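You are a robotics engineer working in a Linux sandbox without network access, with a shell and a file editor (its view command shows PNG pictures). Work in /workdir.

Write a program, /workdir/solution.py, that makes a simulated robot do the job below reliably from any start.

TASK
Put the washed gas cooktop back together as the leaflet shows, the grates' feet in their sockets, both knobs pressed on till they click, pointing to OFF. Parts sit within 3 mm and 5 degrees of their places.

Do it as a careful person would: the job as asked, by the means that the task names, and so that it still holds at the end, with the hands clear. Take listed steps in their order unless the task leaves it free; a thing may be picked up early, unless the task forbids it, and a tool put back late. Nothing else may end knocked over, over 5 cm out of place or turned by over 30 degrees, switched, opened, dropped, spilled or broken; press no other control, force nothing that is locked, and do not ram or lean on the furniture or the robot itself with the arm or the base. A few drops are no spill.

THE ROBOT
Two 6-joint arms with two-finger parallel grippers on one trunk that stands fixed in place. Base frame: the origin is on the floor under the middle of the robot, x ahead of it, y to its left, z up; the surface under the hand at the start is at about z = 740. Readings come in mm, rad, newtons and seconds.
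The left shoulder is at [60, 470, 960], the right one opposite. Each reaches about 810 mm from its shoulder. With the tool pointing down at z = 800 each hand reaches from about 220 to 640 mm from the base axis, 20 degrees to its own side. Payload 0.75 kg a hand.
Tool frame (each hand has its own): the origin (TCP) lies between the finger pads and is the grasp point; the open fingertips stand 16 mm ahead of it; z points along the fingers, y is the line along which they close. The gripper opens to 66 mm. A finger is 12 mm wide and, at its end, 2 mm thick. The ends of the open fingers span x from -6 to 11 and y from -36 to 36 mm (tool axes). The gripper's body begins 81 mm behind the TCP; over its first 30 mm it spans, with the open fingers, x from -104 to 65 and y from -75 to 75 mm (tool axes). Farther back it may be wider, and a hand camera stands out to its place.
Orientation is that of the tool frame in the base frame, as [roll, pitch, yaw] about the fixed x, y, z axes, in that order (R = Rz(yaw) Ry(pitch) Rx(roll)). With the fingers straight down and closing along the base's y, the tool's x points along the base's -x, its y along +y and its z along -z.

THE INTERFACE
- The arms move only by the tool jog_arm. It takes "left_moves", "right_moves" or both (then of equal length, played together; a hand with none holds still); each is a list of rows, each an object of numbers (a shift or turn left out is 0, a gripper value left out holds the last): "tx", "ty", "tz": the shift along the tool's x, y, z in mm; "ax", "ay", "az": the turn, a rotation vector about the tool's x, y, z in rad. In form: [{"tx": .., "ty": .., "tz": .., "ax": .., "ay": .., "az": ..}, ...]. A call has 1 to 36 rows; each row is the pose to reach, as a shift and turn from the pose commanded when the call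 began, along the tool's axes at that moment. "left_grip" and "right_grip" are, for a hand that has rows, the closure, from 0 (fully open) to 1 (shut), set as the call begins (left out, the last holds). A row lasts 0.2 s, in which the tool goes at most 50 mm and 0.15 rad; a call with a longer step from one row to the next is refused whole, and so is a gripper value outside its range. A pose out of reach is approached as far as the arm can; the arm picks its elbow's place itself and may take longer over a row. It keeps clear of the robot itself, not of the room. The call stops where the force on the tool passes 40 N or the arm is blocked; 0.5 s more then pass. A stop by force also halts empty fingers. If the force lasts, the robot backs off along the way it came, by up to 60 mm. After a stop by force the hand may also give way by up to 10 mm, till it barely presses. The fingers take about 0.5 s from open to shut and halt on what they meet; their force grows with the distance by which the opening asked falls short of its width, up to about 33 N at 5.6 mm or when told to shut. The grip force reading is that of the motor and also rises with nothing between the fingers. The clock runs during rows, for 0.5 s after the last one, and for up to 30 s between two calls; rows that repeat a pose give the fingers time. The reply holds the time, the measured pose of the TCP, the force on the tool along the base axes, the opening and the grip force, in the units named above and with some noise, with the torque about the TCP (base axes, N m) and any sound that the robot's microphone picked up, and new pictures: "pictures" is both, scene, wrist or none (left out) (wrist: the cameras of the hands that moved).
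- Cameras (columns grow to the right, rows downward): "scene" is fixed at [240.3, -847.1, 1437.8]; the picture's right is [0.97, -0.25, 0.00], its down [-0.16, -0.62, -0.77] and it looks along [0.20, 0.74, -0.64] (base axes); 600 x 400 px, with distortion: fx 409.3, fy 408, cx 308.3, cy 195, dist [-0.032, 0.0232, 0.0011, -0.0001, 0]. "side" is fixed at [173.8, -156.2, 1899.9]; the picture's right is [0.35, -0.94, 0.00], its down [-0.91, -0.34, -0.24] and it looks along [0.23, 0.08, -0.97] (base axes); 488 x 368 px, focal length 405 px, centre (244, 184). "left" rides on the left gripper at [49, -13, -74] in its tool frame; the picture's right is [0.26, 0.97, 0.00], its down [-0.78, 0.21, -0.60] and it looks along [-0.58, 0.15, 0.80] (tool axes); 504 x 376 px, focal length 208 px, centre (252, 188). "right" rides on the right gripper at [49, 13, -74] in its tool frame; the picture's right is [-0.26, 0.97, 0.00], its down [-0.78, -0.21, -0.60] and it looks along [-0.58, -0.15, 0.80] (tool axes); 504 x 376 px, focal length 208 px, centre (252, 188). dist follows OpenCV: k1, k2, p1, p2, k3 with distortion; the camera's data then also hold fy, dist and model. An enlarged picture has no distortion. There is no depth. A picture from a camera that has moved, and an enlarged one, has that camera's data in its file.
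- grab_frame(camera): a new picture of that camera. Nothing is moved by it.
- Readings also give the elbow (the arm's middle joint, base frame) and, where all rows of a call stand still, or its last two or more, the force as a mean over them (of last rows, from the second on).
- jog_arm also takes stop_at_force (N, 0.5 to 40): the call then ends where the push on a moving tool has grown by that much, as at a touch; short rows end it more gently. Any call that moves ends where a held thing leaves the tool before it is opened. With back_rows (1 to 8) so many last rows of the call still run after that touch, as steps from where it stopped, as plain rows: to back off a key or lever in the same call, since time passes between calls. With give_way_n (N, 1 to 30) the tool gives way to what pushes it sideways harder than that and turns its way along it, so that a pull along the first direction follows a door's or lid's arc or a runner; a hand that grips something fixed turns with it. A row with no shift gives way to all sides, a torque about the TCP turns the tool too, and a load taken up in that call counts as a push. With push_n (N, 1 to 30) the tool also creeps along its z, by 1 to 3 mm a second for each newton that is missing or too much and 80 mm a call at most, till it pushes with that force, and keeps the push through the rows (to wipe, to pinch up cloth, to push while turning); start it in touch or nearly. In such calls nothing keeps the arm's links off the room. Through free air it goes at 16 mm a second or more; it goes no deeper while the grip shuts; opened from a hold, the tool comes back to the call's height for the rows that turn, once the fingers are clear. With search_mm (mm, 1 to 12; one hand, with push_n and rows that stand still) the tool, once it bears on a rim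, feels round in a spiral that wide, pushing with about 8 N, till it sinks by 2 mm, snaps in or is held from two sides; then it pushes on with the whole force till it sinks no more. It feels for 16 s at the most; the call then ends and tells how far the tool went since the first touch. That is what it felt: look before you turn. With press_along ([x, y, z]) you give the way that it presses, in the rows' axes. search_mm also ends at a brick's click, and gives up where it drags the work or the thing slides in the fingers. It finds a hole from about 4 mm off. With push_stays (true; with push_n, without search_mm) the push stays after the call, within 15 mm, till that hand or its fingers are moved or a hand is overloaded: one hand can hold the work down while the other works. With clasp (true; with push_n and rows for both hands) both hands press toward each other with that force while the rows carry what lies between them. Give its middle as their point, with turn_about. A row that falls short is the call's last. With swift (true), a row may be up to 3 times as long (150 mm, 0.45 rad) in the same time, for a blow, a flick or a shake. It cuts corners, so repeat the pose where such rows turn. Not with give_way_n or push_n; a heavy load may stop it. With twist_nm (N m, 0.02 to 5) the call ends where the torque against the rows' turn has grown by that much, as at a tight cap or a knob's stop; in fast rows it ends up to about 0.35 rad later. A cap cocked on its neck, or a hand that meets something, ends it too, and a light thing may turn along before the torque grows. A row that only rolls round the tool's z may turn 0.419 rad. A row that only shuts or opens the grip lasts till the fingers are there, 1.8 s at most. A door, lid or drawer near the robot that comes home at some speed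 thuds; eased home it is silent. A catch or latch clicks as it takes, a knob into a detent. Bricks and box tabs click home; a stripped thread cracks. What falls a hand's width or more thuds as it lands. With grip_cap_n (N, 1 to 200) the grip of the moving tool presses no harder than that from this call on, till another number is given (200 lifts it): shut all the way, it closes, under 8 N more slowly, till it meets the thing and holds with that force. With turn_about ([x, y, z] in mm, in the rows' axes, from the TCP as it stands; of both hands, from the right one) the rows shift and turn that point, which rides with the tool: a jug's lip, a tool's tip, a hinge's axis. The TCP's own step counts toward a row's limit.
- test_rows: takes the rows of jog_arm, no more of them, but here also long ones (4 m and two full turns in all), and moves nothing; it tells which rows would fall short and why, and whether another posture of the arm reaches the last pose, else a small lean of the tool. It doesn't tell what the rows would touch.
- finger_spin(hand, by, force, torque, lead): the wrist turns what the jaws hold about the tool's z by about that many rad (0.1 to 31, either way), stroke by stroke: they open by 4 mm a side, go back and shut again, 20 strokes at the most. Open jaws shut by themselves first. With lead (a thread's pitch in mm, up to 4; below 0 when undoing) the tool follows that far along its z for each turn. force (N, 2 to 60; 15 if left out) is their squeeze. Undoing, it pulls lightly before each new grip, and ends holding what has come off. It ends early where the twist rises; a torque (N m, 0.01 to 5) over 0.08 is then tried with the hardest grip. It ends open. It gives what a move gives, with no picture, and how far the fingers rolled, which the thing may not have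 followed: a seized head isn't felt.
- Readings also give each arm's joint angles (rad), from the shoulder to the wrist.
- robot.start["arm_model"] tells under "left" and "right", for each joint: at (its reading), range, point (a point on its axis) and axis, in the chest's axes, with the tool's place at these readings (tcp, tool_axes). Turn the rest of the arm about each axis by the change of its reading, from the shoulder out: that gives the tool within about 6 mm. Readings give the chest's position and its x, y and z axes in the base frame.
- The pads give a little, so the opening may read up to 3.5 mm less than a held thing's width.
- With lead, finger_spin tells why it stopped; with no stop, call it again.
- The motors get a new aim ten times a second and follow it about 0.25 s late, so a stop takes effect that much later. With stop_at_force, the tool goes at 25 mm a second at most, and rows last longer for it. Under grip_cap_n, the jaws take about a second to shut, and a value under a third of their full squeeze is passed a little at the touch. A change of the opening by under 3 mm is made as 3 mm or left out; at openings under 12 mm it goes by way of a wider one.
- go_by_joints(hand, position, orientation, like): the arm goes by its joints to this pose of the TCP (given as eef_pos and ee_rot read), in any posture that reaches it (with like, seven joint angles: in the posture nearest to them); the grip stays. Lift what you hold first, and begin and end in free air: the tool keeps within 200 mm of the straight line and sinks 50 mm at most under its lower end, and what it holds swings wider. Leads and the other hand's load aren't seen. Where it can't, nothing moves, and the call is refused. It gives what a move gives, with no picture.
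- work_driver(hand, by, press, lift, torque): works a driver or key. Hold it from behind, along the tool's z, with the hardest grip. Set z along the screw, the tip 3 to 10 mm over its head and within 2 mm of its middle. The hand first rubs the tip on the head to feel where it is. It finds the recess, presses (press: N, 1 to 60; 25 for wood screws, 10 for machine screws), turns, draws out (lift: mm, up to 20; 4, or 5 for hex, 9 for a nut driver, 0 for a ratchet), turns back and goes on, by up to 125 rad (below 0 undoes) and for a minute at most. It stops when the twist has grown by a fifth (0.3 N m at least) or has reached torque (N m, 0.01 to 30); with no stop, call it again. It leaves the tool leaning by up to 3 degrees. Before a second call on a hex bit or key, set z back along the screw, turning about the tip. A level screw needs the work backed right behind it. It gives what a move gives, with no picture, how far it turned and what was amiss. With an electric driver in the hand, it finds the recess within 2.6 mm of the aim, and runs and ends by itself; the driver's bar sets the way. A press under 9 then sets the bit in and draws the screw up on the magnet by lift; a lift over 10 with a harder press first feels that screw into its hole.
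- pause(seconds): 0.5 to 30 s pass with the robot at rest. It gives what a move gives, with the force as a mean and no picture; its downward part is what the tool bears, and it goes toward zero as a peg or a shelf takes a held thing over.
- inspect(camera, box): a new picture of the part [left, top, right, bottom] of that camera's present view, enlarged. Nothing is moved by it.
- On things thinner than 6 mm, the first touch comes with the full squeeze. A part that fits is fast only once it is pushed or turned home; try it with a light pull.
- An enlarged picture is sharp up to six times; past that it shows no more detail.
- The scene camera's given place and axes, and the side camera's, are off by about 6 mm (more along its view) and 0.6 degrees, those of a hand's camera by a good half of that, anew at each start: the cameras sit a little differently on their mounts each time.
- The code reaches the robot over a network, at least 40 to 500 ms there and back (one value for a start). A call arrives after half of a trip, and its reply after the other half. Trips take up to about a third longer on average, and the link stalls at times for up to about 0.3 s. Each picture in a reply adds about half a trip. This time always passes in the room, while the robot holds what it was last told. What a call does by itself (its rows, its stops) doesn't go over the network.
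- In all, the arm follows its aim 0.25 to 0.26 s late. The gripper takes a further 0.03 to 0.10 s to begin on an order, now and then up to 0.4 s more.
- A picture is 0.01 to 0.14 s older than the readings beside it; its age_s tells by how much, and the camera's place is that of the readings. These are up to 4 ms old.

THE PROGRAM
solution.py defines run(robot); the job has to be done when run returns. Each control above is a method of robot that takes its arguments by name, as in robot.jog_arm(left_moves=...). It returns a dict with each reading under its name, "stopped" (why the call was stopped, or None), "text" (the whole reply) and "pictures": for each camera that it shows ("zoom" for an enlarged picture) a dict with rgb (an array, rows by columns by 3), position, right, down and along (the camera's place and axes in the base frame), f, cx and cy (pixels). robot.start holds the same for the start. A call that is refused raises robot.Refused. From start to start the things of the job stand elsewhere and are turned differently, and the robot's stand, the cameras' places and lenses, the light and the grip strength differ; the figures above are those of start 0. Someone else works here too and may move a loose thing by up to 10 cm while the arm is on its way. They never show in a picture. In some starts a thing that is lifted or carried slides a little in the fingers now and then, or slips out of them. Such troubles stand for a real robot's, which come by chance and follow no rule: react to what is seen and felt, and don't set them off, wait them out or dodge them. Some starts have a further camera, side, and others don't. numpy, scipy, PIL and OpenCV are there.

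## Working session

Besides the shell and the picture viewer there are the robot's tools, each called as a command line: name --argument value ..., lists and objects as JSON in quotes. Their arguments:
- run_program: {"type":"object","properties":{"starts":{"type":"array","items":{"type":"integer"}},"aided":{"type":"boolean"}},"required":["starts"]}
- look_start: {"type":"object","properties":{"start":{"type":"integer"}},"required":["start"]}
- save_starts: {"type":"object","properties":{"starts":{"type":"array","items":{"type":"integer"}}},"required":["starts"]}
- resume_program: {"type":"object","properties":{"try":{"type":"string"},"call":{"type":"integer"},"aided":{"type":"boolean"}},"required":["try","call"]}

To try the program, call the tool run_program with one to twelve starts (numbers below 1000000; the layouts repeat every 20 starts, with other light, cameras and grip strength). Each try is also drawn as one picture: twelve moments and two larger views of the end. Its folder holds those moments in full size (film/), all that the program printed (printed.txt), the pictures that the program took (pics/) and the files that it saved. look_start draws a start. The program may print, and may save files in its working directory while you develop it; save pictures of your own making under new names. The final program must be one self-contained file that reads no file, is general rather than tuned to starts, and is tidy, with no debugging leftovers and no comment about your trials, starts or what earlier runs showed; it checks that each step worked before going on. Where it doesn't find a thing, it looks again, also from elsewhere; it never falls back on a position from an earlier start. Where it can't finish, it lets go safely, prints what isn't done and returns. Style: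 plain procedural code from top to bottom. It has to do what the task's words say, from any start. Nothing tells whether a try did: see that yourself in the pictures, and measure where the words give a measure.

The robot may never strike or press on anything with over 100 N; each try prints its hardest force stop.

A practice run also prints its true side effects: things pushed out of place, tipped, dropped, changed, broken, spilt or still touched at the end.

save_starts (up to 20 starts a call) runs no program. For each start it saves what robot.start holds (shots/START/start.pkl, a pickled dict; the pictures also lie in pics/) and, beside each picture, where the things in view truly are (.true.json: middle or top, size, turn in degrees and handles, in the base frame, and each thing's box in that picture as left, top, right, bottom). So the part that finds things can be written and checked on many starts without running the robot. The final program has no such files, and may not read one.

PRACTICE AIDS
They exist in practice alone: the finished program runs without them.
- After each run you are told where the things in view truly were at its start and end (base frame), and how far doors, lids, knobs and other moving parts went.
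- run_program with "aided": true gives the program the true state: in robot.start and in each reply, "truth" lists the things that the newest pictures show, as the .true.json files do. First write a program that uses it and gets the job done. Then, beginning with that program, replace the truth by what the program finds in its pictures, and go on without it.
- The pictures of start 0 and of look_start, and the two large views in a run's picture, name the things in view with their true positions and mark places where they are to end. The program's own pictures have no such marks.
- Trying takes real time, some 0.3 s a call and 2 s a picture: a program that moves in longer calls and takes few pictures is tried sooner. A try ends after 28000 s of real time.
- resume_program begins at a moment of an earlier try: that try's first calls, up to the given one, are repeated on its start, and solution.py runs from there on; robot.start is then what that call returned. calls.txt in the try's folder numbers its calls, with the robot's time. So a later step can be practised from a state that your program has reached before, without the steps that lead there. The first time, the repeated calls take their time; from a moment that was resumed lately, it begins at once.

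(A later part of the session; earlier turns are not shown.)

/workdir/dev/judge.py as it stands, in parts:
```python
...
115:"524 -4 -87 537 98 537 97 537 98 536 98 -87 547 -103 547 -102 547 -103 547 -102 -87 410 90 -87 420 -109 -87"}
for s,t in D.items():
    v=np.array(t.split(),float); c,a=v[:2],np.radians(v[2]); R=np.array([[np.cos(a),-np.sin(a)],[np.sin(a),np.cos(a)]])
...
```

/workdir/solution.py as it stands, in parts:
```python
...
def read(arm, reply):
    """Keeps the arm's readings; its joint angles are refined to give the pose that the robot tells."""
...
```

View /workdir/runs/039_start104/film.png

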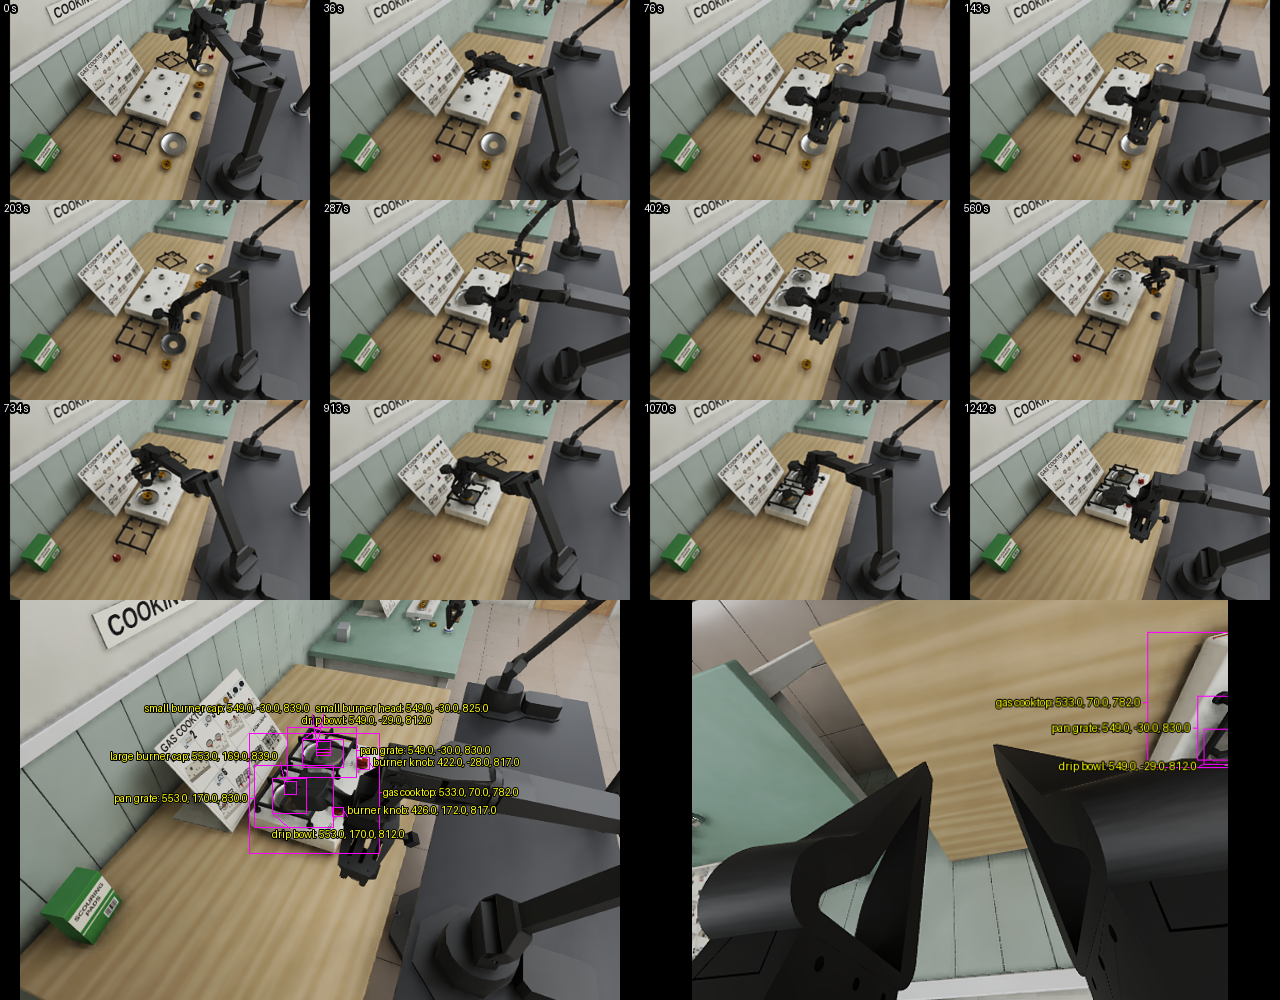

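run_program --starts '[116,117,118,119,120,121,122,123]'

```text
start 116: the program ran to its end; ended at 1296 s after 481 calls; force stops 0; side effects: none; picture: runs/040_start116/film.png
truly, at the start (base frame, mm): gas cooktop middle [523.0, 0.0, 782.0], turned -93.0 degrees; drip bowl middle [361.0, 315.0, 750.0], turned -84.0 degrees; large burner head middle [302.0, -150.0, 753.0], turned -63.0 degrees; large burner cap middle [318.0, 38.0, 747.0], turned -105.0 degrees; pan grate middle [653.0, 378.0, 768.0], turned 29.0 degrees; drip bowl middle [362.0, -311.0, 750.0], turned -117.0 degrees; small burner head middle [285.0, 154.0, 753.0], turned -17.0 degrees; small burner cap middle [290.0, -66.0, 747.0], turned 169.0 degrees; pan grate middle [576.0, -362.0, 768.0], turned 59.0 degrees; burner knob middle [482.0, 320.0, 753.0], turned 56.0 degrees; burner knob middle [409.0, -495.0, 753.0], turned 149.0 degrees
truly, at the end (base frame, mm): gas cooktop middle [523.0, 0.0, 782.0], turned -93.0 degrees; drip bowl middle [545.0, 100.0, 812.0], turned 156.0 degrees; large burner head middle [546.0, 99.0, 825.0], turned -11.0 degrees; large burner cap middle [547.0, 98.0, 839.0], turned -122.0 degrees; pan grate middle [546.0, 98.0, 830.0], turned -3.0 degrees; drip bowl middle [535.0, -102.0, 812.0], turned -14.0 degrees; small burner head middle [536.0, -101.0, 825.0], turned -92.0 degrees; small burner cap middle [536.0, -101.0, 839.0], turned 108.0 degrees; pan grate middle [536.0, -100.0, 830.0], turned 87.0 degrees; burner knob middle [419.0, 105.0, 817.0], turned -94.0 degrees; burner knob middle [409.0, -94.0, 817.0], turned -93.0 degrees
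Trying again: the drip bowl is not where it was.
Trying again: the pan grate has slipped out of the fingers.
The cooktop is put together.

start 117: the program ran to its end; ended at 1175 s after 446 calls; force stops 0; side effects: none; picture: runs/040_start117/film.png
truly, at the start (base frame, mm): gas cooktop middle [519.0, 37.0, 782.0], turned -89.0 degrees; drip bowl middle [350.0, 393.0, 750.0], turned -102.0 degrees; large burner head middle [284.0, -102.0, 753.0], turned -68.0 degrees; large burner cap middle [313.0, 66.0, 747.0], turned -83.0 degrees; pan grate middle [596.0, 472.0, 768.0], turned 141.0 degrees; drip bowl middle [379.0, -267.0, 750.0], turned -90.0 degrees; small burner head middle [291.0, 162.0, 753.0], turned -85.0 degrees; small burner cap middle [279.0, -11.0, 747.0], turned -60.0 degrees; pan grate middle [551.0, -280.0, 768.0], turned 173.0 degrees; burner knob middle [403.0, 562.0, 753.0], turned -166.0 degrees; burner knob middle [336.0, -427.0, 753.0], turned -93.0 degrees
truly, at the end (base frame, mm): gas cooktop middle [519.0, 37.0, 782.0], turned -89.0 degrees; drip bowl middle [536.0, 137.0, 812.0], turned -41.0 degrees; large burner head middle [537.0, 137.0, 825.0], turned -15.0 degrees; large burner cap middle [536.0, 137.0, 839.0], turned -85.0 degrees; pan grate middle [536.0, 138.0, 830.0], turned 91.0 degrees; drip bowl middle [540.0, -62.0, 812.0], turned -10.0 degrees; small burner head middle [539.0, -62.0, 825.0], turned -148.0 degrees; small burner cap middle [539.0, -62.0, 839.0], turned -120.0 degrees; pan grate middle [539.0, -61.0, 830.0], turned -179.0 degrees; burner knob middle [409.0, 135.0, 817.0], turned -89.0 degrees; burner knob middle [412.0, -65.0, 817.0], turned -89.0 degrees
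Trying again: the pan grate has slipped out of the fingers.
The cooktop is put together.

start 118: the program ran to its end; ended at 1165 s after 475 calls; force stops 0; side effects: none; picture: runs/040_start118/film.png
truly, at the start (base frame, mm): gas cooktop middle [555.0, 35.0, 782.0], turned -90.0 degrees; drip bowl middle [371.0, 353.0, 750.0], turned 160.0 degrees; large burner head middle [340.0, -73.0, 753.0], turned -136.0 degrees; large burner cap middle [358.0, 143.0, 747.0], turned 94.0 degrees; pan grate middle [723.0, 363.0, 768.0], turned 176.0 degrees; drip bowl middle [419.0, -314.0, 750.0], turned -92.0 degrees; small burner head middle [308.0, 225.0, 753.0], turned 178.0 degrees; small burner cap middle [361.0, 21.0, 747.0], turned 61.0 degrees; pan grate middle [652.0, -365.0, 768.0], turned -30.0 degrees; burner knob middle [577.0, 342.0, 753.0], turned 160.0 degrees; burner knob middle [395.0, -454.0, 753.0], turned -56.0 degrees
truly, at the end (base frame, mm): gas cooktop middle [555.0, 35.0, 782.0], turned -90.0 degrees; drip bowl middle [574.0, 133.0, 812.0], turned -124.0 degrees; large burner head middle [574.0, 135.0, 825.0], turned -104.0 degrees; large burner cap middle [574.0, 135.0, 839.0], turned 66.0 degrees; pan grate middle [574.0, 135.0, 830.0], turned 180.0 degrees; drip bowl middle [573.0, -65.0, 812.0], turned -169.0 degrees; small burner head middle [572.0, -65.0, 825.0], turned 148.0 degrees; small burner cap middle [571.0, -65.0, 839.0], turned 82.0 degrees; pan grate middle [572.0, -65.0, 830.0], turned 0.0 degrees; burner knob middle [447.0, 136.0, 817.0], turned -90.0 degrees; burner knob middle [445.0, -64.0, 817.0], turned -90.0 degrees
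The cooktop is put together.

start 119: the program ran to its end; ended at 1292 s after 523 calls; force stops 0; side effects: none; picture: runs/040_start119/film.png
truly, at the start (base frame, mm): gas cooktop middle [601.0, 12.0, 782.0], turned -91.0 degrees; drip bowl middle [509.0, 372.0, 750.0], turned -89.0 degrees; large burner head middle [376.0, -122.0, 753.0], turned 91.0 degrees; large burner cap middle [411.0, 101.0, 747.0], turned -3.0 degrees; pan grate middle [758.0, 355.0, 768.0], turned -17.0 degrees; drip bowl middle [474.0, -297.0, 750.0], turned -97.0 degrees; small burner head middle [384.0, 188.0, 753.0], turned -28.0 degrees; small burner cap middle [371.0, 23.0, 747.0], turned -44.0 degrees; pan grate middle [686.0, -332.0, 768.0], turned -55.0 degrees; burner knob middle [401.0, 331.0, 753.0], turned 17.0 degrees; burner knob middle [393.0, -443.0, 753.0], turned 25.0 degrees
truly, at the end (base frame, mm): gas cooktop middle [601.0, 12.0, 782.0], turned -91.0 degrees; drip bowl middle [622.0, 111.0, 812.0], turned -45.0 degrees; large burner head middle [621.0, 111.0, 825.0], turned 134.0 degrees; large burner cap middle [622.0, 111.0, 839.0], turned -36.0 degrees; pan grate middle [622.0, 111.0, 830.0], turned -1.0 degrees; drip bowl middle [618.0, -88.0, 812.0], turned -161.0 degrees; small burner head middle [618.0, -89.0, 825.0], turned -25.0 degrees; small burner cap middle [618.0, -88.0, 839.0], turned -107.0 degrees; pan grate middle [618.0, -89.0, 830.0], turned -91.0 degrees; burner knob middle [494.0, 114.0, 817.0], turned -91.0 degrees; burner knob middle [490.0, -86.0, 817.0], turned -91.0 degrees
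The cooktop is put together.

start 120: the program ran to its end; ended at 1126 s after 446 calls; force stops 0; side effects: none; picture: runs/040_start120/film.png
truly, at the start (base frame, mm): gas cooktop middle [512.0, -2.0, 782.0], turned -89.0 degrees; drip bowl middle [353.0, 293.0, 750.0], turned 105.0 degrees; large burner head middle [318.0, -143.0, 753.0], turned 168.0 degrees; large burner cap middle [293.0, 59.0, 747.0], turned 57.0 degrees; pan grate middle [652.0, 339.0, 768.0], turned 66.0 degrees; drip bowl middle [374.0, -361.0, 750.0], turned -105.0 degrees; small burner head middle [328.0, 161.0, 753.0], turned -77.0 degrees; small burner cap middle [249.0, -58.0, 747.0], turned 134.0 degrees; pan grate middle [615.0, -345.0, 768.0], turned 165.0 degrees; burner knob middle [520.0, 501.0, 753.0], turned 80.0 degrees; burner knob middle [420.0, -483.0, 753.0], turned 20.0 degrees
truly, at the end (base frame, mm): gas cooktop middle [512.0, -2.0, 782.0], turned -89.0 degrees; drip bowl middle [530.0, 96.0, 812.0], turned 174.0 degrees; large burner head middle [529.0, 98.0, 825.0], turned -156.0 degrees; large burner cap middle [530.0, 98.0, 839.0], turned 102.0 degrees; pan grate middle [529.0, 98.0, 830.0], turned 90.0 degrees; drip bowl middle [531.0, -102.0, 812.0], turned 176.0 degrees; small burner head middle [531.0, -102.0, 825.0], turned -124.0 degrees; small burner cap middle [532.0, -102.0, 839.0], turned 19.0 degrees; pan grate middle [531.0, -102.0, 830.0], turned -179.0 degrees; burner knob middle [402.0, 97.0, 817.0], turned -90.0 degrees; burner knob middle [404.0, -103.0, 817.0], turned -89.0 degrees
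The cooktop is put together.

start 121: the program ran to its end; ended at 1281 s after 489 calls; force stops 0; side effects: none; picture: runs/040_start121/film.png
truly, at the start (base frame, mm): gas cooktop middle [554.0, 149.0, 782.0], turned -90.0 degrees; drip bowl middle [350.0, 532.0, 750.0], turned -178.0 degrees; large burner head middle [355.0, -41.0, 753.0], turned 172.0 degrees; large burner cap middle [349.0, 193.0, 747.0], turned -116.0 degrees; pan grate middle [619.0, 475.0, 768.0], turned 9.0 degrees; drip bowl middle [436.0, -180.0, 750.0], turned -95.0 degrees; small burner head middle [380.0, 396.0, 753.0], turned 35.0 degrees; small burner cap middle [339.0, 95.0, 747.0], turned 91.0 degrees; pan grate middle [683.0, -177.0, 768.0], turned 102.0 degrees; burner knob middle [546.0, 650.0, 753.0], turned 162.0 degrees; burner knob middle [325.0, -327.0, 753.0], turned -45.0 degrees
truly, at the end (base frame, mm): gas cooktop middle [554.0, 149.0, 782.0], turned -90.0 degrees; drip bowl middle [571.0, 249.0, 812.0], turned -146.0 degrees; large burner head middle [572.0, 249.0, 825.0], turned -171.0 degrees; large burner cap middle [572.0, 249.0, 839.0], turned -129.0 degrees; pan grate middle [572.0, 249.0, 830.0], turned 0.0 degrees; drip bowl middle [573.0, 49.0, 812.0], turned 19.0 degrees; small burner head middle [573.0, 49.0, 825.0], turned 80.0 degrees; small burner cap middle [574.0, 48.0, 839.0], turned 49.0 degrees; pan grate middle [572.0, 49.0, 830.0], turned 90.0 degrees; burner knob middle [444.0, 248.0, 817.0], turned -90.0 degrees; burner knob middle [446.0, 48.0, 817.0], turned -89.0 degrees
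Trying again: the drip bowl is not where it was.
The cooktop is put together.

start 122: the program ran to its end; ended at 1250 s after 458 calls; force stops 0; side effects: none; picture: runs/040_start122/film.png
truly, at the start (base frame, mm): gas cooktop middle [541.0, -60.0, 782.0], turned -93.0 degrees; drip bowl middle [375.0, 264.0, 750.0], turned -73.0 degrees; large burner head middle [327.0, -175.0, 753.0], turned -83.0 degrees; large burner cap middle [293.0, 33.0, 747.0], turned -103.0 degrees; pan grate middle [595.0, 303.0, 768.0], turned -69.0 degrees; drip bowl middle [334.0, -366.0, 750.0], turned -105.0 degrees; small burner head middle [317.0, 136.0, 753.0], turned -17.0 degrees; small burner cap middle [333.0, -94.0, 747.0], turned 111.0 degrees; pan grate middle [579.0, -451.0, 768.0], turned 67.0 degrees; burner knob middle [379.0, 490.0, 753.0], turned 91.0 degrees; burner knob middle [406.0, -527.0, 753.0], turned -43.0 degrees
truly, at the end (base frame, mm): gas cooktop middle [541.0, -60.0, 782.0], turned -93.0 degrees; drip bowl middle [564.0, 38.0, 812.0], turned 8.0 degrees; large burner head middle [565.0, 39.0, 825.0], turned -81.0 degrees; large burner cap middle [565.0, 38.0, 839.0], turned -28.0 degrees; pan grate middle [565.0, 38.0, 830.0], turned -93.0 degrees; drip bowl middle [553.0, -162.0, 812.0], turned -176.0 degrees; small burner head middle [553.0, -161.0, 825.0], turned -68.0 degrees; small burner cap middle [553.0, -161.0, 839.0], turned 113.0 degrees; pan grate middle [552.0, -162.0, 830.0], turned 87.0 degrees; burner knob middle [438.0, 46.0, 817.0], turned -94.0 degrees; burner knob middle [426.0, -154.0, 817.0], turned -92.0 degrees
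Trying again: the large burner head is not where it was.
The cooktop is put together.

start 123: the program ran to its end; ended at 1151 s after 475 calls; force stops 0; side effects: none; picture: runs/040_start123/film.png
truly, at the start (base frame, mm): gas cooktop middle [563.0, 23.0, 782.0], turned -91.0 degrees; drip bowl middle [387.0, 384.0, 750.0], turned -77.0 degrees; large burner head middle [374.0, -143.0, 753.0], turned -95.0 degrees; large burner cap middle [360.0, 83.0, 747.0], turned -95.0 degrees; pan grate middle [644.0, 404.0, 768.0], turned -125.0 degrees; drip bowl middle [435.0, -268.0, 750.0], turned -176.0 degrees; small burner head middle [381.0, 224.0, 753.0], turned 3.0 degrees; small burner cap middle [339.0, -48.0, 747.0], turned -69.0 degrees; pan grate middle [646.0, -324.0, 768.0], turned 121.0 degrees; burner knob middle [490.0, 530.0, 753.0], turned 43.0 degrees; burner knob middle [384.0, -472.0, 753.0], turned -79.0 degrees
truly, at the end (base frame, mm): gas cooktop middle [563.0, 23.0, 782.0], turned -91.0 degrees; drip bowl middle [582.0, 124.0, 812.0], turned 168.0 degrees; large burner head middle [583.0, 123.0, 825.0], turned -50.0 degrees; large burner cap middle [583.0, 123.0, 839.0], turned -113.0 degrees; pan grate middle [582.0, 123.0, 830.0], turned 179.0 degrees; drip bowl middle [581.0, -77.0, 812.0], turned 122.0 degrees; small burner head middle [579.0, -78.0, 825.0], turned 33.0 degrees; small burner cap middle [580.0, -77.0, 839.0], turned -38.0 degrees; pan grate middle [580.0, -78.0, 830.0], turned 179.0 degrees; burner knob middle [456.0, 125.0, 817.0], turned -91.0 degrees; burner knob middle [452.0, -75.0, 817.0], turned -91.0 degrees
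Trying again: the pan grate is not where it was.
The cooktop is put together.
```

```bash
cd /workdir && python3 - <<'E'
import re
s=open('dev/judge.py').read()
new='''D={
116:"523 0 -93 545 100 546 99 547 98 546 98 -3 535 -102 536 -101 536 -101 536 -100 87 419 105 -94 409 -94 -93",
117:"519 37 -89 536 137 537 137 536 137 536 138 91 540 -62 539 -62 539 -62 539 -61 -179 409 135 -89 412 -65 -89",
118:"555 35 -90 574 133 574 135 574 135 574 135 180 573 -65 572 -65 571 -65 572 -65 0 447 136 -90 445 -64 -90",
119:"601 12 -91 622 111 621 111 622 111 622 111 -1 618 -88 618 -89 618 -88 618 -89 -91 494 114 -91 490 -86 -91",
120:"512 -2 -89 530 96 529 98 530 98 529 98 90 531 -102 531 -102 532 -102 531 -102 -179 402 97 -90 404 -103 -89",
121:"554 149 -90 571 249 572 249 572 249 572 249 0 573 49 573 49 574 48 572 49 90 444 248 -90 446 48 -89",
122:"541 -60 -93 564 38 565 39 565 38 565 38 -93 553 -162 553 -161 553 -161 552 -162 87 438 46 -94 426 -154 -92",
123:"563 23 -91 582 124 583 123 583 123 582 123 179 581 -77 579 -78 580 -77 580 -78 179 456 125 -91 452 -75 -91"}
'''
exec(s[:s.index('D={')]+new+s[s.index('for s,t in D'):])
E
for r in runs/039_* runs/040_*; do cmp -s solution.py $r/solution.py || echo "differs: $r"; done; echo compared
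grep -H "Trying\|Giving\|Not done" runs/039_*/printed.txt runs/040_*/printed.txt | sed 's/runs.//; s/.printed.txt//'
grep -l "put together" runs/039_*/printed.txt runs/040_*/printed.txt | wc -l
grep -n "trace(\|LOG\|pickle\|open(\|truth\|#D" solution.py; python3 -c "import solution; print('imports', callable(solution.run))"
```

```text
116 worst 1.6 mm, 1 deg
117 worst 1.8 mm, 0 deg
118 worst 2.2 mm, 0 deg
119 worst 1.4 mm, 0 deg
120 worst 2.9 mm, 1 deg
121 worst 2.2 mm, 1 deg
122 worst 2.1 mm, 1 deg
123 worst 1.8 mm, 0 deg
compared
039_start104:Trying again: the large burner head has slipped out of the fingers.
039_start106:Trying again: the pan grate is not where it was.
040_start116:Trying again: the drip bowl is not where it was.
040_start116:Trying again: the pan grate has slipped out of the fingers.
040_start117:Trying again: the pan grate has slipped out of the fingers.
040_start121:Trying again: the drip bowl is not where it was.
040_start122:Trying again: the large burner head is not where it was.
040_start123:Trying again: the pan grate is not where it was.
20
imports True
```

View /workdir/runs/040_start116/film.png

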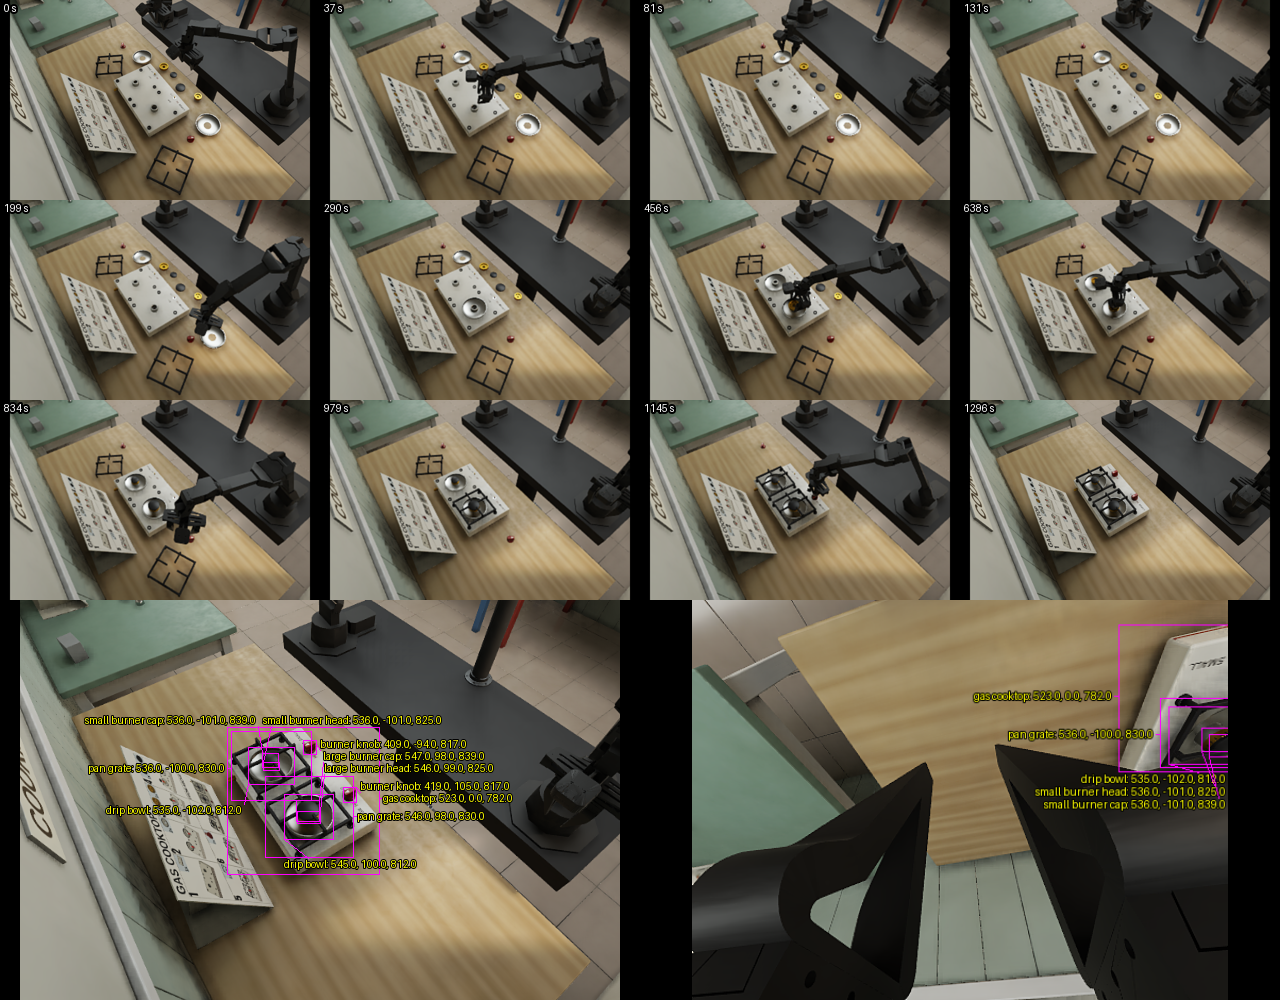

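```bash
cd /workdir && cmp solution.py bak/final_039.py && echo identical && python3 -c "import ast;ast.parse(open('solution.py').read());print('parses')" && wc -l solution.py && grep -nE "open\(|pickle|imread|imwrite|truth|np\.load|np\.save" solution.py; ls runs | tail -22
```

```text
identical
parses
1380 solution.py
038_start98
038_start99
039_start104
039_start105
039_start106
039_start107
039_start108
039_start109
039_start110
039_start111
039_start112
039_start113
039_start114
039_start115
040_start116
040_start117
040_start118
040_start119
040_start120
040_start121
040_start122
040_start123
```

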